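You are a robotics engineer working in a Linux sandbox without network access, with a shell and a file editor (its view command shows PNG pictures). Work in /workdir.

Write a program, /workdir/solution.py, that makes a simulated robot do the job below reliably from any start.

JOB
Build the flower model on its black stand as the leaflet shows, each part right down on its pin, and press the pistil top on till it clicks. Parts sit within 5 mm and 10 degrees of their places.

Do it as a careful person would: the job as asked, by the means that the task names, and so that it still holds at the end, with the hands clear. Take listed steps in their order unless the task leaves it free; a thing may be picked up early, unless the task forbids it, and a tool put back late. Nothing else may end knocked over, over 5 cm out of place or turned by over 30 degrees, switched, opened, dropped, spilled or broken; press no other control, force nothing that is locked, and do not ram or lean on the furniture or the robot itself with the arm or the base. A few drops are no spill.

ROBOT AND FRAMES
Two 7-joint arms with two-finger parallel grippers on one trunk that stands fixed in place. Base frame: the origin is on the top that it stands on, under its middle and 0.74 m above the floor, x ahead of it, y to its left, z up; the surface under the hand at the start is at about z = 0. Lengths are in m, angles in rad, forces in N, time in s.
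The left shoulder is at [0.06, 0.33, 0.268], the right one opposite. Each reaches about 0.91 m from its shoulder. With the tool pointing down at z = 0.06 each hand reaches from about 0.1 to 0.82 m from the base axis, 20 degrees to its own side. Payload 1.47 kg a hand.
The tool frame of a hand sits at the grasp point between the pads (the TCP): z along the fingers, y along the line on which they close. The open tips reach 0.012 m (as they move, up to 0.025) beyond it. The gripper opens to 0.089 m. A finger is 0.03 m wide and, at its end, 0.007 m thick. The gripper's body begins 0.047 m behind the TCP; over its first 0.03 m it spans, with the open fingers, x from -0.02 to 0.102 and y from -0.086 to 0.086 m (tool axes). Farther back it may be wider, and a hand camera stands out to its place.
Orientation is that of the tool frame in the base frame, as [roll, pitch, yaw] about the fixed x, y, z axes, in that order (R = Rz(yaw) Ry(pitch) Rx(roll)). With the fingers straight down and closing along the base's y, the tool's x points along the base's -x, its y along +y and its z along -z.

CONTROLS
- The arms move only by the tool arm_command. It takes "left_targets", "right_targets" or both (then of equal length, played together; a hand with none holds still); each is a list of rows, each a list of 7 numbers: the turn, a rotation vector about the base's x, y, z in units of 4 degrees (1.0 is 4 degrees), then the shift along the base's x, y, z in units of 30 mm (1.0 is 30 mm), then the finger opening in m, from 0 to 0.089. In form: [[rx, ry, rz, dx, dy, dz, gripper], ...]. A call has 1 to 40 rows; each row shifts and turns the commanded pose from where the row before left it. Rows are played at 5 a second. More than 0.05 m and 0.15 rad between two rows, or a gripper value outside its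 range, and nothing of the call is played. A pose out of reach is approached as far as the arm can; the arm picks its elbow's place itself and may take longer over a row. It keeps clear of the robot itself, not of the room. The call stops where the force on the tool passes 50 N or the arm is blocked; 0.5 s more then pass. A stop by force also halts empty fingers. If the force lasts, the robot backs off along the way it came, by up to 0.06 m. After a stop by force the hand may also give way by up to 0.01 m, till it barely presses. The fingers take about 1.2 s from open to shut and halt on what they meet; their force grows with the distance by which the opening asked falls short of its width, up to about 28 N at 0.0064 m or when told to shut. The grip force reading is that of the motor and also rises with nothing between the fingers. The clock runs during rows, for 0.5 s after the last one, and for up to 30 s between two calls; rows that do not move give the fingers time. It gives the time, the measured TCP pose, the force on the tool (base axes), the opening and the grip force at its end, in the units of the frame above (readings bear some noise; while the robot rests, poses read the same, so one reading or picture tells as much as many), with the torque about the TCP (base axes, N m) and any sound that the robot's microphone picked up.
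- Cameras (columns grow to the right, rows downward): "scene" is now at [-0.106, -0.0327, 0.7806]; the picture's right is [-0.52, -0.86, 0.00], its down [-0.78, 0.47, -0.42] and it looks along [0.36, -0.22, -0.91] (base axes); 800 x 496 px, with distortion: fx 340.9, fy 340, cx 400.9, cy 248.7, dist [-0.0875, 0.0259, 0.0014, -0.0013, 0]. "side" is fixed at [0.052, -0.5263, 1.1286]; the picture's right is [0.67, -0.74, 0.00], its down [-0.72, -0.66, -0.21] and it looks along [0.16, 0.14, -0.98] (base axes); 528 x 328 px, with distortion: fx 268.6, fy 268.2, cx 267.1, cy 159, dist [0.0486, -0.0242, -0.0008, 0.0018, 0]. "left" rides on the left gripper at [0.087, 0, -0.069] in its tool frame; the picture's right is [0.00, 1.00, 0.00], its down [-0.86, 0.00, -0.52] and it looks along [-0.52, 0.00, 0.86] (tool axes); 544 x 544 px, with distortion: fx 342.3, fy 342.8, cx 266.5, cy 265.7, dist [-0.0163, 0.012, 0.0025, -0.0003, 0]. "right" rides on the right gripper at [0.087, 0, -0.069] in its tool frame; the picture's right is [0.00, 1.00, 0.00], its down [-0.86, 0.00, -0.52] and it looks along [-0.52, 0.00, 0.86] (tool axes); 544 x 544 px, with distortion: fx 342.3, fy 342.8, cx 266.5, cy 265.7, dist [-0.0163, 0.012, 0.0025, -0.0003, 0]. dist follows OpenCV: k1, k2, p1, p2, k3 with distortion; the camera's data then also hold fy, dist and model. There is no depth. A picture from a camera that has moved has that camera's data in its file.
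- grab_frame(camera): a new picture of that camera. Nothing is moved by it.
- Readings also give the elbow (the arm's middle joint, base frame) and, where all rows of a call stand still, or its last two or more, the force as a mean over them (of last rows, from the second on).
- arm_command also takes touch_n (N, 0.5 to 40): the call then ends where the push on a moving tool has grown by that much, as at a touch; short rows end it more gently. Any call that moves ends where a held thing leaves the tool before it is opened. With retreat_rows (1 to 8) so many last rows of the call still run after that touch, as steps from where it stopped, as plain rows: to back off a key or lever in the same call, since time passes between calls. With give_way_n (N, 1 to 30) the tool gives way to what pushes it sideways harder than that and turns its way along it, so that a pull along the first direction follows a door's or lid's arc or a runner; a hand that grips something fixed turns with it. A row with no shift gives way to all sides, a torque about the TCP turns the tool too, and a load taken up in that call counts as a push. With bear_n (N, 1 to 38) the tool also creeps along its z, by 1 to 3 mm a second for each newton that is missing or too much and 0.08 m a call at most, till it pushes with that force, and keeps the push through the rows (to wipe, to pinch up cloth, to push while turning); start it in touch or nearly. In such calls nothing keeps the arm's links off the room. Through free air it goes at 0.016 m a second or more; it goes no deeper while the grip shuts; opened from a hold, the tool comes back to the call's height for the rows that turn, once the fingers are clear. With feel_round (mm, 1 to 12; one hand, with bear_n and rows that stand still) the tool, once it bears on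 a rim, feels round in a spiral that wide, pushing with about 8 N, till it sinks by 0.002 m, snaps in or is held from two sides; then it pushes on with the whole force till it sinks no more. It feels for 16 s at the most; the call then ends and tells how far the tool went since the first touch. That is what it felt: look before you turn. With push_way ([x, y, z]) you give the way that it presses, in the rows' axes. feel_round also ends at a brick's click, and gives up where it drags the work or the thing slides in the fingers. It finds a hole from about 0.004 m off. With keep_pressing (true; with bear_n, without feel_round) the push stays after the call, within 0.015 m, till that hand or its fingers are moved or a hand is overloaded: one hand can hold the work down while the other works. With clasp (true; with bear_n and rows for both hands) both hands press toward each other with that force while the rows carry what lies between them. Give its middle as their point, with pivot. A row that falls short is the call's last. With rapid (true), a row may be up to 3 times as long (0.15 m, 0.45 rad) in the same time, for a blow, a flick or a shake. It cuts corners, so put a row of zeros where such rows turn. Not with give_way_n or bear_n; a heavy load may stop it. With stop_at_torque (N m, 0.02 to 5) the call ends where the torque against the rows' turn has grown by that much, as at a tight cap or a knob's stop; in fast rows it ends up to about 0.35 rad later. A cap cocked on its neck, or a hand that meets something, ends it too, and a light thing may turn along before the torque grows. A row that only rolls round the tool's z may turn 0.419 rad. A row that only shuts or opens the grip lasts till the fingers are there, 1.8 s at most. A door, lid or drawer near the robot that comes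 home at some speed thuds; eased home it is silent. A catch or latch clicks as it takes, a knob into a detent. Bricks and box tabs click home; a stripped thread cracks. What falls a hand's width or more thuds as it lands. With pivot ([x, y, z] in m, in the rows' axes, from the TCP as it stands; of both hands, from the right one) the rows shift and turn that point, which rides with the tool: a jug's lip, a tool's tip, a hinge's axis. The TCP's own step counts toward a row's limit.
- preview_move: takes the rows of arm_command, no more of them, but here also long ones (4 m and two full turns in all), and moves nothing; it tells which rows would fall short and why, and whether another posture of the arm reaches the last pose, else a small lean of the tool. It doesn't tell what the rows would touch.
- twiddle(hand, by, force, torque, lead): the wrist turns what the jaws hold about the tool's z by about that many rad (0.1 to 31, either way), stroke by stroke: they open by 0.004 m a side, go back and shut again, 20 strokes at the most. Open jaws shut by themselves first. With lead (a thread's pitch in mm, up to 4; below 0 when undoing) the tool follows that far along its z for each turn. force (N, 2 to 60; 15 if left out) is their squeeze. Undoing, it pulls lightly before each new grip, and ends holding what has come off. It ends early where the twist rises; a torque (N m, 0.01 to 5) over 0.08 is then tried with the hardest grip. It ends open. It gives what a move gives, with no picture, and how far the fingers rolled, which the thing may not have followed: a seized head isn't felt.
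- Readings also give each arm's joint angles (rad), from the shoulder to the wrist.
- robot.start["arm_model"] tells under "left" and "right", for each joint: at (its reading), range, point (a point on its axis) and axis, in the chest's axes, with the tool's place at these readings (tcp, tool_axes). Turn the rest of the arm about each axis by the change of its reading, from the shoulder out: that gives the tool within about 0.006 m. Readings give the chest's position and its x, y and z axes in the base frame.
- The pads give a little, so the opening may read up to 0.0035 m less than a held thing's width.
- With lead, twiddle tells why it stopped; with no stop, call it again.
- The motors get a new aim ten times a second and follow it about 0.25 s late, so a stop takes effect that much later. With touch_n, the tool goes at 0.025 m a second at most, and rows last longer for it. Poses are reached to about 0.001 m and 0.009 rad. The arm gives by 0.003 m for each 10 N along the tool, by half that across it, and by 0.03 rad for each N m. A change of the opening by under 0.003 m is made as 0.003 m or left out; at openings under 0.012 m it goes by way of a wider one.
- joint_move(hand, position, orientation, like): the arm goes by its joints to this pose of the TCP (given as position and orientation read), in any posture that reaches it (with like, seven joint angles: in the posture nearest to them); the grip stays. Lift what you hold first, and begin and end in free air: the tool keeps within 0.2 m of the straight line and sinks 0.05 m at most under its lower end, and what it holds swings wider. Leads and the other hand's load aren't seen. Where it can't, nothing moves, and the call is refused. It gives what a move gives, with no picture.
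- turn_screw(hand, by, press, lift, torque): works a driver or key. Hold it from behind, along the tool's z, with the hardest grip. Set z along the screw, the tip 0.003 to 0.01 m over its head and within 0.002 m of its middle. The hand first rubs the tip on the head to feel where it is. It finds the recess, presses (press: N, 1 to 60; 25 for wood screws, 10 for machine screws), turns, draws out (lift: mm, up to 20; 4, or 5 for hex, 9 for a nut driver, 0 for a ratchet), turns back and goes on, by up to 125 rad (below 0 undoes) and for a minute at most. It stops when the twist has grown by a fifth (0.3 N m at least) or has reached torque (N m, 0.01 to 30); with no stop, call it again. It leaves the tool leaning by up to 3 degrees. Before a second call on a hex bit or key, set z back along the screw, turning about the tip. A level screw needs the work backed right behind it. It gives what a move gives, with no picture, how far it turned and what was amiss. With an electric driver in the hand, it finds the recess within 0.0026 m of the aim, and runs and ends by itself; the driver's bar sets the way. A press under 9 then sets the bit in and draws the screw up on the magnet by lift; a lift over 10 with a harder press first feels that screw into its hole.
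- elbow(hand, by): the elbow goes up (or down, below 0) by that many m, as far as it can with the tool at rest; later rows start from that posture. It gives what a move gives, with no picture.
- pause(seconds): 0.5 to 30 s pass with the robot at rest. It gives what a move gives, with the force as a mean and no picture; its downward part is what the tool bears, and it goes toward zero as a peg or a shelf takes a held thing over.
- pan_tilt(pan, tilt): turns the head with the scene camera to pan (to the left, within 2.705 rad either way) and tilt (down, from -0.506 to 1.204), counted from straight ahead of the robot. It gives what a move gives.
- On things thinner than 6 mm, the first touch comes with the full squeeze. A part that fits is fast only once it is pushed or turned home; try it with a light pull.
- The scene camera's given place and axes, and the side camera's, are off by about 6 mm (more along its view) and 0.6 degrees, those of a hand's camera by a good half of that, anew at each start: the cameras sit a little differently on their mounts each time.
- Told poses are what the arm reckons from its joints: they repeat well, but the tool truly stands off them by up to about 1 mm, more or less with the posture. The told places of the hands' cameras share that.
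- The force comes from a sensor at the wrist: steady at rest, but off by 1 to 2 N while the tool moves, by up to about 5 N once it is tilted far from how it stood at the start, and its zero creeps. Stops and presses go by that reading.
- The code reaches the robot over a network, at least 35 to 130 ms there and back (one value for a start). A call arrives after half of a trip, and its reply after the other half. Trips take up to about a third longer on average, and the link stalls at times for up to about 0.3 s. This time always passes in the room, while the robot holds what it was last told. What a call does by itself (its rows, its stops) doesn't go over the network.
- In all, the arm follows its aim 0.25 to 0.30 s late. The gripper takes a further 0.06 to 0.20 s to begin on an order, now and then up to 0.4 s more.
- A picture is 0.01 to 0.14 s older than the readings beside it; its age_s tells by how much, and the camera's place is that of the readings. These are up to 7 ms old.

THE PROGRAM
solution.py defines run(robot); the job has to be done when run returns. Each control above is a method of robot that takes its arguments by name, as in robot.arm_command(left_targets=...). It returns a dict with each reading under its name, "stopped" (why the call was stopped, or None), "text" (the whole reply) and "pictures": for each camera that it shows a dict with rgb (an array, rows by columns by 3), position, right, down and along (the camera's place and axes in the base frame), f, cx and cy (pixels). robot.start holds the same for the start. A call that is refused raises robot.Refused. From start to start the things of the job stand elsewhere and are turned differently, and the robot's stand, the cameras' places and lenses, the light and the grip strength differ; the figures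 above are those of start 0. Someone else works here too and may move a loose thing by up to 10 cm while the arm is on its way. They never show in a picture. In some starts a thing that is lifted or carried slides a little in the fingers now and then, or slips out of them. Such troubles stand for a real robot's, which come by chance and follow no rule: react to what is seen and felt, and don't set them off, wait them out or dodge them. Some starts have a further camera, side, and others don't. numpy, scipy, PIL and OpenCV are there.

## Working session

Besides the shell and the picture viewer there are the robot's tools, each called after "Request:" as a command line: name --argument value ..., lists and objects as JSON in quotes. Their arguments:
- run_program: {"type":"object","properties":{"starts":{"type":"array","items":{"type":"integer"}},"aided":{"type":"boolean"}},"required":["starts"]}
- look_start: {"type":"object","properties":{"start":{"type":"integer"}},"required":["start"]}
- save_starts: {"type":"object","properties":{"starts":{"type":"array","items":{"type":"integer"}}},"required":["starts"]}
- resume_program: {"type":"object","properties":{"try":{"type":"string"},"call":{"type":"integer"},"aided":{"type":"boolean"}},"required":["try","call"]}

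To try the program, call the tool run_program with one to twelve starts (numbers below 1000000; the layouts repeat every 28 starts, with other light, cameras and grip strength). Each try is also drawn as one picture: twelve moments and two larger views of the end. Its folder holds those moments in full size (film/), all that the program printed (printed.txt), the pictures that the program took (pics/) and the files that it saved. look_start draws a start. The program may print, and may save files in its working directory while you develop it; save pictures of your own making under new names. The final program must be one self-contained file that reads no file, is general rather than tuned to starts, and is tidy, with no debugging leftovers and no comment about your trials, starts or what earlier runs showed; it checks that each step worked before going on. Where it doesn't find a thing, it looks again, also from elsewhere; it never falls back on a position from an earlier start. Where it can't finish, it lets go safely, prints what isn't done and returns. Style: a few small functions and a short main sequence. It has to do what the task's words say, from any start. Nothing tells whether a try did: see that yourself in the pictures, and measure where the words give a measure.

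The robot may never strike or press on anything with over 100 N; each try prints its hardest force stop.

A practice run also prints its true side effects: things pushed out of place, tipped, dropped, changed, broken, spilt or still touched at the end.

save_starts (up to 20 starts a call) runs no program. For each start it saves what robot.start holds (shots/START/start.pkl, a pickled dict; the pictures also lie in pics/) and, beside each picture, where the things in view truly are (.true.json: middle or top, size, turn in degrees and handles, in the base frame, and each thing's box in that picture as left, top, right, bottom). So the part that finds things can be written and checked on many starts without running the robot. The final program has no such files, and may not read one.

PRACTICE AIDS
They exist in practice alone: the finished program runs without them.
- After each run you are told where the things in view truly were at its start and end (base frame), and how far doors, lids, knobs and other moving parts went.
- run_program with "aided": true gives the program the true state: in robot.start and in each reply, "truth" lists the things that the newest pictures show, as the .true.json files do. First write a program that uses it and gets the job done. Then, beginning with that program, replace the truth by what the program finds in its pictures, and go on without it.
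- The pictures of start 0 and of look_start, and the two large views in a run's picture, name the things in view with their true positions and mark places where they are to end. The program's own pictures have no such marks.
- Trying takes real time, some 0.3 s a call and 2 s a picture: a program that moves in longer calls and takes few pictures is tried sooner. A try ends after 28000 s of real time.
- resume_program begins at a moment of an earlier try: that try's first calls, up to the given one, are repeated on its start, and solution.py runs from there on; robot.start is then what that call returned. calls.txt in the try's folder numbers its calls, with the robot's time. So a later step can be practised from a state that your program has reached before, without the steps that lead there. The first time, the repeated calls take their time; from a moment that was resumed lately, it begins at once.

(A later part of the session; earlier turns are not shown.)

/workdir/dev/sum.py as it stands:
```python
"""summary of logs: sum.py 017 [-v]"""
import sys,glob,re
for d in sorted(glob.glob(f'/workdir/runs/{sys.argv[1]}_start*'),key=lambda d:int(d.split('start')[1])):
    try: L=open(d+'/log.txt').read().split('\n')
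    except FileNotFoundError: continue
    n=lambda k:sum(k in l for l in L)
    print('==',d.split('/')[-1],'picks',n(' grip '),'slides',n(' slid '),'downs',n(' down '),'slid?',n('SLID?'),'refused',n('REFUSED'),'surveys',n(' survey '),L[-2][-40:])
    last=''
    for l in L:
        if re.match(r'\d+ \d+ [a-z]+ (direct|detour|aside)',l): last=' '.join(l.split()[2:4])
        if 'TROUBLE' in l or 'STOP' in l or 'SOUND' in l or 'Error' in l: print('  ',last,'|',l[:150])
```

Request:
run_program --starts '[11,12,4,1,3,9]'

```text
start 11: the program ran to its end; ended at 1522 s after 828 calls; force stops 0; side effects: none; picture: runs/017_start11/film.png
truly, at the start (base frame, m): flower model stand middle [0.337, -0.226, 0.058], turned 89.0 degrees; model leaf middle [0.291, 0.122, 0.029], turned 6.0 degrees; model leaf middle [0.179, -0.635, 0.009], turned 90.0 degrees; narrow sepal middle [0.42, -0.445, 0.02], turned -31.0 degrees; model petal middle [0.129, 0.136, 0.011], turned 177.0 degrees; stamen middle [0.323, -0.441, 0.042], turned -90.0 degrees; narrow sepal middle [0.435, -0.556, 0.02], turned 94.0 degrees; model petal middle [0.188, 0.027, 0.036], turned 6.0 degrees; stamen middle [0.323, -0.48, 0.042], turned -90.0 degrees; narrow sepal middle [0.35, -0.711, 0.01], turned -4.0 degrees; model petal middle [0.197, -0.055, 0.036], turned 6.0 degrees; stamen middle [0.323, -0.519, 0.042], turned -90.0 degrees; narrow sepal middle [0.525, -0.534, 0.01], turned 86.0 degrees; model petal middle [0.303, 0.04, 0.036], turned 6.0 degrees; stamen middle [0.323, -0.558, 0.042], turned -90.0 degrees; narrow sepal middle [0.583, -0.658, 0.01], turned -95.0 degrees
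truly, at the end (base frame, m): flower model stand middle [0.337, -0.226, 0.058], turned 89.0 degrees; model leaf middle [0.417, -0.125, 0.039], turned 51.0 degrees; model leaf middle [0.415, -0.328, 0.039], turned -53.0 degrees; narrow sepal middle [0.363, -0.311, 0.088], turned -73.0 degrees; model petal middle [0.129, 0.136, 0.011], turned 177.0 degrees; stamen middle [0.323, -0.441, 0.042], turned -90.0 degrees; narrow sepal middle [0.426, -0.227, 0.088], turned -1.0 degrees; model petal middle [0.188, 0.027, 0.036], turned 6.0 degrees; stamen middle [0.323, -0.48, 0.042], turned -90.0 degrees; narrow sepal middle [0.264, -0.277, 0.088], turned -145.0 degrees; model petal middle [0.197, -0.055, 0.036], turned 6.0 degrees; stamen middle [0.323, -0.519, 0.042], turned -90.0 degrees; narrow sepal middle [0.265, -0.172, 0.088], turned 143.0 degrees; model petal middle [0.303, 0.04, 0.036], turned 6.0 degrees; stamen middle [0.323, -0.558, 0.042], turned -90.0 degrees; narrow sepal middle [0.366, -0.141, 0.088], turned 71.0 degrees
Not done: 1 of the pistil parts.
Not done: 5 of the stamen parts.
Not done: 5 of the petal parts.

start 12: the program ran to its end; ended at 1257 s after 646 calls; force stops 0; side effects: none; picture: runs/017_start12/film.png
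truly, at the start (base frame, m): flower model stand middle [0.318, 0.051, 0.058], turned -178.0 degrees; model leaf middle [0.367, 0.478, 0.029], turned -5.0 degrees; model leaf middle [0.241, -0.328, 0.009], turned 110.0 degrees; narrow sepal middle [0.271, -0.228, 0.02], turned 29.0 degrees; model petal middle [0.254, 0.489, 0.036], turned -5.0 degrees; stamen middle [0.331, -0.111, 0.042], turned -89.0 degrees; narrow sepal middle [0.418, -0.164, 0.027], turned 1.0 degrees; model petal middle [0.246, 0.406, 0.036], turned -5.0 degrees; stamen middle [0.332, -0.15, 0.042], turned -89.0 degrees; narrow sepal middle [0.377, -0.32, 0.014], turned 88.0 degrees; model petal middle [0.184, 0.274, 0.011], turned -169.0 degrees; stamen middle [0.333, -0.189, 0.042], turned -89.0 degrees; narrow sepal middle [0.42, -0.248, 0.02], turned -82.0 degrees; model petal middle [0.361, 0.395, 0.036], turned -5.0 degrees; stamen middle [0.334, -0.228, 0.042], turned -89.0 degrees; narrow sepal middle [0.093, -0.027, 0.01], turned -141.0 degrees
truly, at the end (base frame, m): flower model stand middle [0.318, 0.051, 0.058], turned -178.0 degrees; model leaf middle [0.416, 0.133, 0.039], turned 40.0 degrees; model leaf middle [0.214, 0.127, 0.039], turned 144.0 degrees; narrow sepal middle [0.315, 0.14, 0.088], turned 91.0 degrees; model petal middle [0.254, 0.489, 0.036], turned -5.0 degrees; stamen middle [0.331, -0.111, 0.042], turned -89.0 degrees; narrow sepal middle [0.402, 0.081, 0.088], turned 20.0 degrees; model petal middle [0.246, 0.406, 0.036], turned -5.0 degrees; stamen middle [0.332, -0.15, 0.042], turned -89.0 degrees; narrow sepal middle [0.232, 0.075, 0.088], turned 164.0 degrees; model petal middle [0.184, 0.274, 0.011], turned -169.0 degrees; stamen middle [0.333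, -0.189, 0.042], turned -89.0 degrees; narrow sepal middle [0.267, -0.023, 0.088], turned -124.0 degrees; model petal middle [0.361, 0.395, 0.036], turned -5.0 degrees; stamen middle [0.334, -0.228, 0.042], turned -89.0 degrees; narrow sepal middle [0.373, -0.02, 0.088], turned -52.0 degrees
Not done: 1 of the cup parts.
Not done: 1 of the core parts.
Not done: 1 of the pistil parts.
Not done: 5 of the stamen parts.
Not done: 5 of the petal parts.

start 4: the program ran to its end; ended at 1461 s after 777 calls; force stops 0; side effects: none; picture: runs/017_start4/film.png
truly, at the start (base frame, m): flower model stand middle [0.343, -0.042, 0.058], turned -107.0 degrees; model leaf middle [0.439, 0.409, 0.014], turned 114.0 degrees; model leaf middle [0.263, -0.505, 0.009], turned -29.0 degrees; narrow sepal middle [0.437, -0.231, 0.013], turned 153.0 degrees; model petal middle [0.288, 0.357, 0.036], turned -5.0 degrees; stamen middle [0.323, -0.241, 0.042], turned -90.0 degrees; narrow sepal middle [0.42, -0.487, 0.01], turned 154.0 degrees; model petal middle [0.281, 0.274, 0.036], turned -5.0 degrees; stamen middle [0.323, -0.28, 0.042], turned -90.0 degrees; narrow sepal middle [0.147, -0.03, 0.01], turned 68.0 degrees; model petal middle [0.274, 0.191, 0.036], turned -5.0 degrees; stamen middle [0.323, -0.319, 0.042], turned -90.0 degrees; narrow sepal middle [0.243, -0.251, 0.02], turned -124.0 degrees; model petal middle [0.395, 0.264, 0.036], turned -5.0 degrees; stamen middle [0.323, -0.358, 0.042], turned -90.0 degrees; narrow sepal middle [0.504, -0.314, 0.01], turned 63.0 degrees
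truly, at the end (base frame, m): flower model stand middle [0.342, -0.034, 0.058], turned -112.0 degrees; model leaf middle [0.23, -0.097, 0.039], turned -151.0 degrees; model leaf middle [0.307, 0.09, 0.039], turned 106.0 degrees; narrow sepal middle [0.258, -0.001, 0.088], turned 160.0 degrees; model petal middle [0.288, 0.357, 0.036], turned -5.0 degrees; stamen middle [0.323, -0.241, 0.042], turned -90.0 degrees; narrow sepal middle [0.284, -0.102, 0.088], turned -130.0 degrees; model petal middle [0.281, 0.274, 0.036], turned -5.0 degrees; stamen middle [0.323, -0.28, 0.042], turned -90.0 degrees; narrow sepal middle [0.348, 0.055, 0.088], turned 86.0 degrees; model petal middle [0.274, 0.191, 0.036], turned -5.0 degrees; stamen middle [0.323, -0.319, 0.042], turned -90.0 degrees; narrow sepal middle [0.389, -0.11, 0.088], turned -58.0 degrees; model petal middle [0.395, 0.264, 0.036], turned -5.0 degrees; stamen middle [0.323, -0.358, 0.042], turned -90.0 degrees; narrow sepal middle [0.428, -0.012, 0.088], turned 14.0 degrees
Not done: 1 of the pistil parts.
Not done: 5 of the stamen parts.
Not done: 5 of the petal parts.

start 1: the program ran to its end; ended at 1001 s after 501 calls; force stops 0; side effects: none; picture: runs/017_start1/film.png
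truly, at the start (base frame, m): flower model stand middle [0.318, -0.122, 0.058], turned -91.0 degrees; model leaf middle [0.425, 0.344, 0.009], turned 118.0 degrees; model leaf middle [0.147, -0.601, 0.009], turned 1.0 degrees; narrow sepal middle [0.114, -0.188, 0.01], turned -142.0 degrees; model petal middle [0.25, 0.248, 0.011], turned 128.0 degrees; stamen middle [0.323, -0.341, 0.042], turned -90.0 degrees; narrow sepal middle [0.253, -0.619, 0.01], turned -152.0 degrees; model petal middle [0.278, 0.125, 0.036], turned 0.0 degrees; stamen middle [0.323, -0.38, 0.042], turned -90.0 degrees; narrow sepal middle [0.441, -0.324, 0.011], turned 180.0 degrees; model petal middle [0.278, 0.042, 0.036], turned 0.0 degrees; stamen middle [0.323, -0.419, 0.042], turned -90.0 degrees; narrow sepal middle [0.146, -0.461, 0.01], turned 173.0 degrees; model petal middle [0.393, 0.125, 0.036], turned 0.0 degrees; stamen middle [0.323, -0.458, 0.042], turned -90.0 degrees; narrow sepal middle [0.499, -0.471, 0.01], turned 109.0 degrees
truly, at the end (base frame, m): flower model stand middle [0.318, -0.122, 0.058], turned -91.0 degrees; model leaf middle [0.237, -0.222, 0.039], turned -129.0 degrees; model leaf middle [0.241, -0.019, 0.039], turned 127.0 degrees; narrow sepal middle [0.113, -0.191, 0.01], turned -141.0 degrees; model petal middle [0.25, 0.248, 0.011], turned 128.0 degrees; stamen middle [0.323, -0.341, 0.042], turned -90.0 degrees; narrow sepal middle [0.253, -0.619, 0.01], turned -152.0 degrees; model petal middle [0.277, 0.125, 0.036], turned 0.0 degrees; stamen middle [0.323, -0.38, 0.042], turned -90.0 degrees; narrow sepal middle [0.441, -0.324, 0.011], turned 180.0 degrees; model petal middle [0.567, 0.157, 0.005], turned -2.0 degrees; stamen middle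 [0.323, -0.419, 0.042], turned -90.0 degrees; narrow sepal middle [0.146, -0.461, 0.01], turned 173.0 degrees; model petal middle [0.392, 0.125, 0.036], turned 0.0 degrees; stamen middle [0.323, -0.458, 0.042], turned -90.0 degrees; narrow sepal middle [0.499, -0.471, 0.01], turned 109.0 degrees
Not done: 5 of the sepal parts.
Not done: 1 of the cup parts.
Not done: 1 of the core parts.
Not done: 1 of the pistil parts.
Not done: 5 of the stamen parts.
Not done: 5 of the petal parts.

start 3: the program ran to its end; ended at 1732 s after 907 calls; force stops 0; side effects: fm petal4 on the floor; picture: runs/017_start3/film.png
truly, at the start (base frame, m): flower model stand middle [0.325, -0.435, 0.058], turned 171.0 degrees; model leaf middle [0.494, 0.027, 0.009], turned 36.0 degrees; model leaf middle [0.283, -0.833, 0.029], turned 0.0 degrees; narrow sepal middle [0.193, -0.898, 0.01], turned -21.0 degrees; model petal middle [0.275, -0.05, 0.011], turned 102.0 degrees; stamen middle [0.323, -0.641, 0.042], turned -90.0 degrees; narrow sepal middle [0.379, -0.589, 0.01], turned 21.0 degrees; model petal middle [0.043, -0.202, 0.005], turned 122.0 degrees; stamen middle [0.323, -0.68, 0.042], turned -90.0 degrees; narrow sepal middle [0.11, -0.468, 0.01], turned 105.0 degrees; model petal middle [0.278, -0.258, 0.036], turned 0.0 degrees; stamen middle [0.323, -0.719, 0.042], turned -90.0 degrees; narrow sepal middle [0.583, -0.709, 0.01], turned 69.0 degrees; model petal middle [0.393, -0.175, 0.036], turned 0.0 degrees; stamen middle [0.323, -0.758, 0.042], turned -90.0 degrees; narrow sepal middle [0.079, -0.596, 0.01], turned -123.0 degrees
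truly, at the end (base frame, m): flower model stand middle [0.325, -0.435, 0.058], turned 171.0 degrees; model leaf middle [0.237, -0.342, 0.039], turned 133.0 degrees; model leaf middle [0.438, -0.373, 0.039], turned 29.0 degrees; narrow sepal middle [0.366, -0.515, 0.088], turned -63.0 degrees; model petal middle [0.275, -0.05, 0.011], turned 102.0 degrees; stamen middle [0.356, -0.431, 0.112], turned -7.0 degrees; narrow sepal middle [0.246, -0.395, 0.088], turned 153.0 degrees; model petal middle [0.043, -0.202, 0.005], turned 122.0 degrees; stamen middle [0.119, -0.736, 0.032], turned -6.0 degrees; narrow sepal middle [0.413, -0.422, 0.088], turned 9.0 degrees; model petal middle [0.101, -0.596, 0.005], turned 1.0 degrees; stamen middle [0.56, -0.135, 0.032], turned 46.0 degrees; narrow sepal middle [0.262, -0.499, 0.088], turned -135.0 degrees; model petal middle [0.392, -0.175, 0.036], turned 0.0 degrees; stamen middle [0.323, -0.758, 0.042], turned -90.0 degrees; narrow sepal middle [0.339, -0.347, 0.088], turned 81.0 degrees
Not done: 5 of the stamen parts.
Not done: 5 of the petal parts.

start 9: the program ran to its end; ended at 2049 s after 966 calls; force stops 0; side effects: none; picture: runs/017_start9/film.png
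truly, at the start (base frame, m): flower model stand middle [0.347, -0.191, 0.058], turned 5.0 degrees; model leaf middle [0.45, 0.264, 0.009], turned -110.0 degrees; model leaf middle [0.24, -0.531, 0.014], turned 6.0 degrees; narrow sepal middle [0.172, -0.148, 0.01], turned -31.0 degrees; model petal middle [0.21, 0.251, 0.01], turned -21.0 degrees; stamen middle [0.323, -0.341, 0.042], turned -90.0 degrees; narrow sepal middle [0.511, -0.37, 0.01], turned -73.0 degrees; model petal middle [0.251, 0.115, 0.036], turned 5.0 degrees; stamen middle [0.323, -0.38, 0.042], turned -90.0 degrees; narrow sepal middle [0.414, -0.583, 0.012], turned 135.0 degrees; model petal middle [0.233, -0.013, 0.011], turned -118.0 degrees; stamen middle [0.323, -0.419, 0.042], turned -90.0 degrees; narrow sepal middle [0.094, -0.212, 0.01], turned 154.0 degrees; model petal middle [0.366, 0.126, 0.036], turned 5.0 degrees; stamen middle [0.323, -0.458, 0.042], turned -90.0 degrees; narrow sepal middle [0.314, -0.605, 0.01], turned 6.0 degrees
truly, at the end (base frame, m): flower model stand middle [0.347, -0.191, 0.058], turned 5.0 degrees; model leaf middle [0.463, 0.172, 0.018], turned -44.0 degrees; model leaf middle [0.471, -0.175, 0.039], turned 7.0 degrees; narrow sepal middle [0.434, -0.212, 0.088], turned -13.0 degrees; model petal middle [0.21, 0.251, 0.01], turned -21.0 degrees; stamen middle [0.56, -0.391, 0.032], turned 2.0 degrees; narrow sepal middle [0.394, -0.115, 0.088], turned 59.0 degrees; model petal middle [0.251, 0.115, 0.036], turned 5.0 degrees; stamen middle [0.152, -0.615, 0.006], turned 158.0 degrees; narrow sepal middle [0.558, -0.515, 0.01], turned -7.0 degrees; model petal middle [0.233, -0.013, 0.011], turned -118.0 degrees; stamen middle [0.323, -0.419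, 0.042], turned -90.0 degrees; narrow sepal middle [0.265, -0.225, 0.088], turned -158.0 degrees; model petal middle [0.366, 0.126, 0.036], turned 5.0 degrees; stamen middle [0.323, -0.458, 0.042], turned -90.0 degrees; narrow sepal middle [0.354, -0.28, 0.088], turned -85.0 degrees
Not done: 1 of the sepal parts.
Not done: 1 of the cup parts.
Not done: 1 of the core parts.
Not done: 1 of the pistil parts.
Not done: 5 of the stamen parts.
Not done: 5 of the petal parts.
```

```bash
cd /workdir; python dev/sum.py 017
```

```text
== 017_start1 picks 16 slides 4 downs 6 slid? 0 refused 12 surveys 2 501 1001 END real 980 cpu 220
   leaf direct | 106 229 TROUBLE the left arm doesn't take that way
   leaf direct | 115 242 TROUBLE a leaf is no longer where it was
   leaf direct | 181 394 TROUBLE a leaf is missing
   leaf detour | 275 587 TROUBLE the left arm doesn't take that way
   leaf direct | 307 641 TROUBLE the left arm doesn't take that way
   sepal direct | 366 751 TROUBLE a sepal doesn't come free
   sepal direct | 388 791 TROUBLE a sepal doesn't come free
   sepal direct | 409 829 TROUBLE a sepal doesn't come free
   sepal direct | 431 869 TROUBLE a sepal doesn't come free
   sepal direct | 451 905 TROUBLE a sepal doesn't come free
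   sepal direct | 472 945 TROUBLE a sepal doesn't come free
   sepal direct | 498 992 TROUBLE a sepal doesn't come free
== 017_start3 picks 23 slides 15 downs 10 slid? 13 refused 18 surveys 5 907 1732 END real 1746 cpu 340
   leaf direct | 115 216 TROUBLE the leaf can't get there as it is held
   sepal direct | 214 396 TROUBLE the right arm doesn't take that way
   sepal direct | 341 630 TROUBLE a sepal is no longer where it was
   sepal direct | 341 630 TROUBLE a sepal is missing
   petal aside | 483 937 TROUBLE the right arm doesn't take that way
   petal aside | 483 937 TROUBLE no way to take a sepal
   cup direct | 588 1144 TROUBLE a cup is no longer where it was
   cup direct | 588 1144 TROUBLE a cup is missing
   pistil direct | 727 1409 TROUBLE the stand is no longer where it was
   stamen direct | 844 1610 TROUBLE a stamen is no longer where it was
   stamen direct | 874 1665 TROUBLE something is in the way of the stamen
   stamen direct | 904 1725 TROUBLE something is in the way of the stamen
== 017_start4 picks 15 slides 9 downs 5 slid? 1 refused 8 surveys 8 777 1460 END real 1455 cpu 308
   sepal direct | 279 550 TROUBLE the right arm doesn't take that way
   sepal direct | 312 607 TROUBLE the right arm doesn't take that way
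   core direct | 460 886 TROUBLE the stand is no longer where it was
   pistil direct | 553 1063 TROUBLE the right arm doesn't take that way
   pistil aside | 561 1076 TROUBLE a pistil is no longer where it was
   pistil aside | 561 1076 TROUBLE a pistil is missing
   pistil aside | 598 1120 TROUBLE a pistil is missing
   pistil aside | 634 1180 TROUBLE a pistil is missing
   pistil aside | 669 1243 TROUBLE a pistil is missing
   pistil aside | 705 1307 TROUBLE a pistil is missing
   pistil aside | 741 1367 TROUBLE a pistil is missing
   pistil aside | 776 1436 TROUBLE a pistil is missing
== 017_start9 picks 24 slides 9 downs 17 slid? 19 refused 27 surveys 7 966 2049 END real 2174 cpu 592
   leaf direct | 206 442 TROUBLE the left arm doesn't take that way
   leaf direct | 210 442 TROUBLE the left arm doesn't take that way
   leaf direct | 228 476 TROUBLE a leaf is no longer where it was
   leaf direct | 228 476 TROUBLE a leaf is missing
   sepal direct | 451 921 TROUBLE the right arm doesn't take that way
   sepal direct | 476 970 TROUBLE the sepal can't get there as it is held
   stamen aside | 552 1136 TROUBLE no way to take a sepal
   sepal aside | 638 1335 TROUBLE no way to take a sepal
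   sepal aside | 719 1511 TROUBLE no way to take a sepal
   sepal direct | 803 1704 TROUBLE no way to take a sepal
   sepal aside | 899 1914 TROUBLE no way to take a sepal
   sepal aside | 965 2046 TROUBLE the right arm doesn't take that way
== 017_start11 picks 12 slides 26 downs 2 slid? 1 refused 0 surveys 10 828 1522 END real 1506 cpu 282
   pistil direct | 441 864 TROUBLE the pistil doesn't go onto its pin
   pistil direct | 505 976 TROUBLE a pistil is no longer where it was
   pistil direct | 505 976 TROUBLE a pistil is missing
   pistil direct | 541 1027 TROUBLE a pistil is missing
   pistil direct | 577 1088 TROUBLE a pistil is missing
   pistil direct | 613 1143 TROUBLE a pistil is missing
   pistil direct | 648 1203 TROUBLE a pistil is missing
   pistil direct | 684 1264 TROUBLE a pistil is missing
   pistil direct | 720 1321 TROUBLE a pistil is missing
   pistil direct | 755 1385 TROUBLE a pistil is missing
   pistil direct | 791 1447 TROUBLE a pistil is missing
   pistil direct | 827 1505 TROUBLE a pistil is missing
== 017_start12 picks 10 slides 15 downs 2 slid? 0 refused 1 surveys 8 646 1257 END real 1495 cpu 438
   sepal direct | 219 402 TROUBLE the sepal doesn't go onto its pin
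   cup direct | 363 667 TROUBLE the fingers missed a cup
   cup direct | 376 697 TROUBLE the right arm doesn't take that way
   cup direct | 393 731 TROUBLE a cup is no longer where it was
   cup direct | 393 731 TROUBLE a cup is missing
   cup direct | 431 781 TROUBLE no way to take a cup
   cup direct | 467 855 TROUBLE no way to take a cup
   cup direct | 503 926 TROUBLE no way to take a cup
   cup direct | 538 1002 TROUBLE no way to take a cup
   cup direct | 574 1079 TROUBLE no way to take a cup
   cup direct | 610 1146 TROUBLE no way to take a cup
   cup direct | 645 1224 TROUBLE no way to take a cup
```

```bash
cd /workdir && wc -l src/* dev/*.py && ls runs | tail -20
```

```text
    78 src/a_geometry.py
   154 src/b_shapes.py
   222 src/c_vision.py
   235 src/c_wsearch.py
   265 src/d_arm.py
   147 src/e_cell.py
   271 src/f_grasp.py
   248 src/g_hands.py
    95 dev/ba.py
    14 dev/chk_cal.py
    14 dev/crop.py
     4 dev/ed.py
    42 dev/exp1.py
    28 dev/exp2.py
    33 dev/exp3.py
    14 dev/exp4.py
    35 dev/exp5.py
    42 dev/exp6.py
    34 dev/exp7.py
    44 dev/fake.py
    11 dev/fit2.py
    18 dev/fit_blade.py
    41 dev/fit_finger.py
    32 dev/fit_round.py
    28 dev/fit_stand.py
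    10 dev/geo.py
    46 dev/lib.py
    17 dev/mont.py
   210 dev/mv.py
     7 dev/pm.py
    11 dev/sum.py
     5 dev/t1.py
    19 dev/t10.py
    16 dev/t11.py
    10 dev/t12.py
    22 dev/t13.py
    20 dev/t14.py
    10 dev/t15.py
     9 dev/t16.py
    23 dev/t17.py
    15 dev/t2.py
     9 dev/t3.py
     5 dev/t4.py
    21 dev/t5.py
    11 dev/t6.py
    13 dev/t7.py
     7 dev/t7b.py
    15 dev/t8.py
     8 dev/t9.py
    49 dev/xcommon.py
   115 dev/xlib.py
    46 dev/xlog.py
    19 dev/zoom.py
  2917 total
011_start12
011_start13
011_start7
011_start8
011_start9
012_start12
013_start11
013_start12
014_start3
014_start5
015_start11
015_start12
015_start4
016_start12
017_start1
017_start11
017_start12
017_start3
017_start4
017_start9
```

```bash
cd /workdir && cat src/a_geometry.py src/b_shapes.py
```

```text
"""Builds the flower model on its stand.

The hand cameras are calibrated on the robot's own fingers. Stand and parts are found by fitting
their shapes to the pictures. Each part is taken with a grasp that also fits its place, set on its
pin by sight and touch, pressed home and checked. Lengths are in m, the shape tables in mm.
"""
from collections import namedtuple
from contextlib import suppress
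from functools import cache
from heapq import heapify, heappop, heappush
from itertools import count, islice, product

import cv2
import numpy as np
from scipy.interpolate import CubicSpline
from scipy.spatial import cKDTree
from scipy.spatial.transform import Rotation

MM = 1e-3
DEG = np.pi / 180
inv = np.linalg.inv


class Trouble(Exception):
    """A step did not work out."""


class Lost(Trouble):
    """Things are not where they were thought to be."""


# ---------------------------------------------------------------- poses

def pose(R=None, p=(0, 0, 0)):
    T = np.eye(4)
    T[:3, 3] = p
    if R is not None:
        T[:3, :3] = R
    return T


def shift(x=0.0, y=0.0, z=0.0):
    return pose(p=(x, y, z))


def turn(axis, angle):
    return pose(Rotation.from_euler(axis, angle).as_matrix())


def twist(step):
    """The pose of a shift and a rotation vector."""
    return pose(Rotation.from_rotvec(step[3:6]).as_matrix(), step[:3])


def untwist(T):
    return np.r_[T[:3, 3], Rotation.from_matrix(T[:3, :3]).as_rotvec()]


def apply(T, points):
    """Points moved by a pose or by each of a stack of poses."""
    return np.asarray(points) @ np.swapaxes(T[..., :3, :3], -1, -2) + T[..., None, :3, 3]


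def norm(v):
    return np.linalg.norm(v, axis=-1)


def unit(v):
    return v / (norm(v)[..., None] + 1e-15)


def grid(*axes):
    return np.stack(np.meshgrid(*axes, indexing="ij"), -1).reshape(-1, len(axes))


def pointing_down(heading, lean=0.0):
    """Tool pointing down, its camera looking toward `heading`, the fingers leant that way."""
    return turn("z", heading) @ turn("y", np.pi - lean)


# ---------------------------------------------------------------- shapes

def loft(rings):
    """A closed solid (vertices, triangles) through rings of points given in mm."""
    rings = np.array(rings, float) * MM
    count, n = rings.shape[:2]
    a, i = np.arange((count - 1) * n), np.arange(n)
    b, j, top = a - a % n + (a + 1) % n, (i + 1) % n, (count - 1) * n
    return (np.vstack([*rings, rings[0].mean(0), rings[-1].mean(0)]),
            np.vstack([np.c_[a, b, b + n], np.c_[a, b + n, a + n], np.c_[j, i, np.full(n, count * n)],
                       np.c_[i + top, j + top, np.full(n, count * n + 1)]]))


def lathe(profile, n=20):
    a = np.arange(n) * 2 * np.pi / n
    return loft([np.c_[r * np.cos(a), r * np.sin(a), np.full(n, z)] for r, z in profile])


def block(*levels):
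    """A stack of rectangles, each as x from, x to, y from, y to, z."""
    return loft([[(x1, y1, z), (x0, y1, z), (x0, y0, z), (x1, y0, z)] for x0, x1, y0, y1, z in levels])


def box(length, width, height):
    return block(*[(-length / 2, length / 2, -width / 2, width / 2, z) for z in (0, height)])


def blade(rows, thickness=1.75):
    """A leaf-like sheet; rows hold x, z, half width and how far the rims curl up."""
    curve, along = CubicSpline(np.linspace(0, 1, len(rows)), rows), np.linspace(0, 1, 13)
    across = np.array([-1, -0.6, 0, 0.6, 1, 1, 0.6, 0, -0.6, -1])
    rings = []
    for (x, z, width, curl), slope in zip(curve(along), curve(along, 1)):
        lift = np.repeat([-0.5, 0.5], 5) * thickness + curl * across ** 2
        dx, dz = unit(slope[:2])
        rings.append(np.c_[x - dz * lift, max(width, 0.2) * across, z + dx * lift])
    return loft(rings)


def placed(T, solid):
    return apply(T, solid[0]), solid[1]


class Shape:
    """A mesh with its edges and with points spread over its surface."""

    def __init__(self, solids, spacing=0.002):
        self.solids, first = solids, np.cumsum([0] + [len(vertices) for vertices, _ in solids])
        self.vertices = np.vstack([vertices for vertices, _ in solids])
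        self.faces = np.vstack([faces + offset for (_, faces), offset in zip(solids, first)])
        self.triangles = corners = self.vertices[self.faces]
        normals = np.cross(corners[:, 1] - corners[:, 0], corners[:, 2] - corners[:, 0])
        self.normals, self.area = unit(normals), norm(normals).sum() / 2
        sides = np.sort(self.faces[:, [0, 1, 1, 2, 2, 0]].reshape(-1, 2), axis=1)
        order = np.lexsort(sides.T)
        self.edges, self.neighbours = sides[order[::2]], (order // 3).reshape(-1, 2)
        self.creases = self.normals[self.neighbours].prod(1).sum(1) < 0.6
        self.centre = (self.vertices.min(0) + self.vertices.max(0)) / 2
        self.radius = norm(self.vertices - self.centre).max()
        random, count = np.random.default_rng(0), int(6 * self.area / spacing ** 2)
        face = random.choice(len(corners), count, p=norm(normals) / (2 * self.area))
        points = (corners[face] * random.dirichlet([1, 1, 1], count)[..., None]).sum(1)
        self.samples, self.sample_normals = points[:400], self.normals[face[:400]]
        rims = [np.linspace(a, b, int(2 * norm(b - a) / spacing)) for a, b in self.vertices[self.edges[self.creases]]]
        points = np.vstack([self.vertices, *rims, points])
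        self.points = points[np.unique((points // spacing).astype(int), axis=0, return_index=True)[1]]


def tip_reach(opening):
    """How far the fingertips stand beyond the TCP."""
    return np.sqrt(0.055 ** 2 - (opening / 2 - 0.009) ** 2) - 0.030


def gripper(opening):
    """The fingers, and what a hand's camera sees of the rest of the hand."""
    finger = [block((-14.6, 14.6, 0, 2.08, -38), (-14.6, 14.6, 0, 2.08, -2.85), (-12.8, 12.8, 0, 2.08, -1.05)),
              block((-15.9, 15.9, 2.08, 7, -41), (-15.9, 15.9, 2.08, 7, -2.3), (-13.6, 13.6, 2.08, 7, 0)),
              block((-7.7, 7.7, 7, 14.21, -45), (-7.7, 7.7, 7, 14, -11.15), (-3.1, 3.1, 7, 14, -6.55))]
    links = block((-16, 16, -2, 55, -75), (-16, 16, 1, 30, -38))
    sides = [turn("z", side) @ shift(0, opening / 2, tip_reach(opening)) for side in (0, np.pi)]
    return (Shape([placed(T, solid) for solid in finger for T in sides], 0.02),
            Shape([placed(T, links) for T in sides] + [block((-22, 30, -53, 53, -60), (-22, 30, -53, 53, -46))], 0.02))


def spokes(radius, height, angles):
    return [turn("z", angle * DEG) @ shift(radius * MM, 0, height * MM) for angle in angles]


def board(flat_pins, round_pins):
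    return Shape([box(236, 251, 10)] + [placed(shift(x * MM, y * MM, BOARD_TOP), pin) for pin, spots in
                                        ((FLAT_PIN, flat_pins), (ROUND_PIN, round_pins)) for x, y in spots], 0.0025)


BOARD_TOP = 0.010
LEAFLET = block((0, 150, -210, 210, 0), (0, 150, -210, 210, 6), (149, 150, -210, 210, 264))
FLAT_PIN = block((-4.4, 4.4, -1.45, 1.45, 0), (-4.4, 4.4, -1.45, 1.45, 13), (-3.2, 3.2, -0.6, 0.6, 16.5))
ROUND_PIN = lathe([(1.8, 0), (1.8, 10.2), (0.8, 12.7)], 8)
SEATS = {"leaf": spokes(88.2, 19.2, (128, 232)), "sepal": spokes(61.1, 71.3, range(36, 360, 72)),
         "cup": spokes(0, 78.8, [0]), "core": spokes(0, 81.8, [0]), "pistil": spokes(0, 93.2, [0]),
         "stamen": spokes(31, 78.8, range(36, 360, 72)), "petal": spokes(49, 78.8, range(0, 360, 72))}
SHAPES = {
    "stand": Shape([lathe([(100, 0), (100, 15.8), (97.2, 18.6)], 60), lathe([(8, 18.6), (8, 64.5)], 8),
                    lathe([(65, 64.3), (71.2, 68), (70.5, 71.3)], 60), lathe([(40.5, 71.3), (40.5, 78.8)], 40),
                    lathe([(2.35, 78.8), (2.35, 113.3), (1, 115.8)], 8)]
                   + [placed(T, box(20, 15, 7.5)) for T in spokes(47.5, 71.3, range(0, 360, 72))]
                   + [placed(T, FLAT_PIN) for T in SEATS["leaf"] + SEATS["sepal"] + SEATS["petal"]]
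                   + [placed(T, ROUND_PIN) for T in SEATS["stamen"]], 0.0025),
    "left board": board([(x, y) for x in (-100, 15.5) for y in (-83.5, 0, 83.5)], []),
    "right board": board([(47, y) for y in (-98.5, -49, 0, 49, 98.5)] + [(-90, -89)],
                         [(-10, y) for y in (-52, -13, 26, 65, 104)] + [(-71.5, 36)]),
    "column": Shape([lathe([(64, 0), (64, 12), (48, 14), (48, 260)], 16),
                     block((-105, -40, -20, 20, 15), (-105, -40, -20, 20, 70))], 0.004),
    "trunk": Shape([lathe([(51, 0), (51, 15), (36, 30), (36, 85)], 16), lathe([(20, 105), (20, 400)], 8),
                    block((-110, 76, -29, 29, 85), (-110, 76, -29, 29, 106))], 0.004),
    "leaflet": Shape([LEAFLET], 0.005),
    "spices": Shape([box(122, 172, 30), placed(shift(-0.102, 0.075), lathe([(10, 0), (10, 22)], 8)),
                     block((-84, 11, 128, 500, 0), (-84, 11, 128, 500, 70)),
                     placed(shift(0.208, 0.315), LEAFLET)]
                    + [placed(shift(x * MM, y * MM), lathe([(14, 30), (14, 107)], 10))
                       for x, y in ((-32, 58), (-32, 0), (-32, -58), (35, -58), (35, 0))], 0.004),
    "leaf": Shape([box(15.4, 12.3, 21.1), blade([
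        (6.9, 20.4, 3.8, 0.4), (16.8, 26.0, 12.8, 0.7), (27.5, 30.5, 19.1, 1.7), (39.0, 33.7, 22.3, 2.4),
        (51.0, 35.1, 22.1, 2.5), (63.2, 34.3, 18.3, 1.8), (75.7, 31.3, 11.6, 1.1), (88.0, 26.5, 1.6, 0.6)])]),
    "sepal": Shape([box(15.5, 12.3, 21.3), blade([
        (7.0, 20.5, 4.1, 0.7), (13.8, 25.0, 9.4, 1.0), (21.5, 28.0, 12.1, 2.0), (30.0, 29.1, 12.3, 2.9),
        (38.8, 28.1, 10.3, 3.1), (47.5, 25.4, 7.2, 2.4), (56.0, 21.6, 3.8, 1.2), (63.8, 17.5, 0.5, 0)])]),
    "petal": Shape([box(15.8, 12.5, 23.2), blade([
        (8.2, 21.7, 7.4, 1.1), (18.9, 26.2, 19.7, 1.3), (30.7, 31.4, 29.2, 1.4), (43.0, 37.0, 36.0, 1.3),
        (55.7, 42.5, 39.2, 1.2), (68.5, 47.4, 37.8, 1.3), (81.0, 50.6, 30.0, 1.9), (91.2, 51.6, 13.8, 2.9)])]),
    "cup": Shape([lathe([(14.9, 0), (16.5, 14.4), (13, 14.4), (13, 3)], 24)]),
    "core": Shape([lathe([(2.6, 12), (2.6, 0), (9, 0), (9.9, 2), (9.9, 22.2), (9, 24.2), (2.6, 24.2), (2.6, 12.1)])]),
    "pistil": Shape([lathe([(16.5, 0), (15.3, 5.5), (11.9, 13.5), (9.3, 15), (8.7, 18.5), (5.2, 23.3), (3.9, 31.3),
                            (3.6, 55.9), (9.1, 61.1), (9.5, 67.6), (6.9, 73.9)])]),
    "stamen": Shape([lathe([(5.8, 0), (5.9, 14), (3.1, 20.4), (2.7, 43), (6.2, 46.3), (6.9, 48.6), (7.4, 57.4),
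                            (6.3, 62.2), (3, 64)], 16)])}
BLADED = ("leaf", "sepal", "petal")


class Thing:
    """Something of a known shape at a pose."""

    def __init__(self, kind, T):
        self.kind, self.T, self.shape = kind, T, SHAPES[kind]
        self.worth, self.seat, self.moves = 0.0, None, 0

    @property
    def centre(self):
        return apply(self.T, [self.shape.centre])[0]

    @property
    def points(self):
        return apply(self.T, self.shape.points)
```

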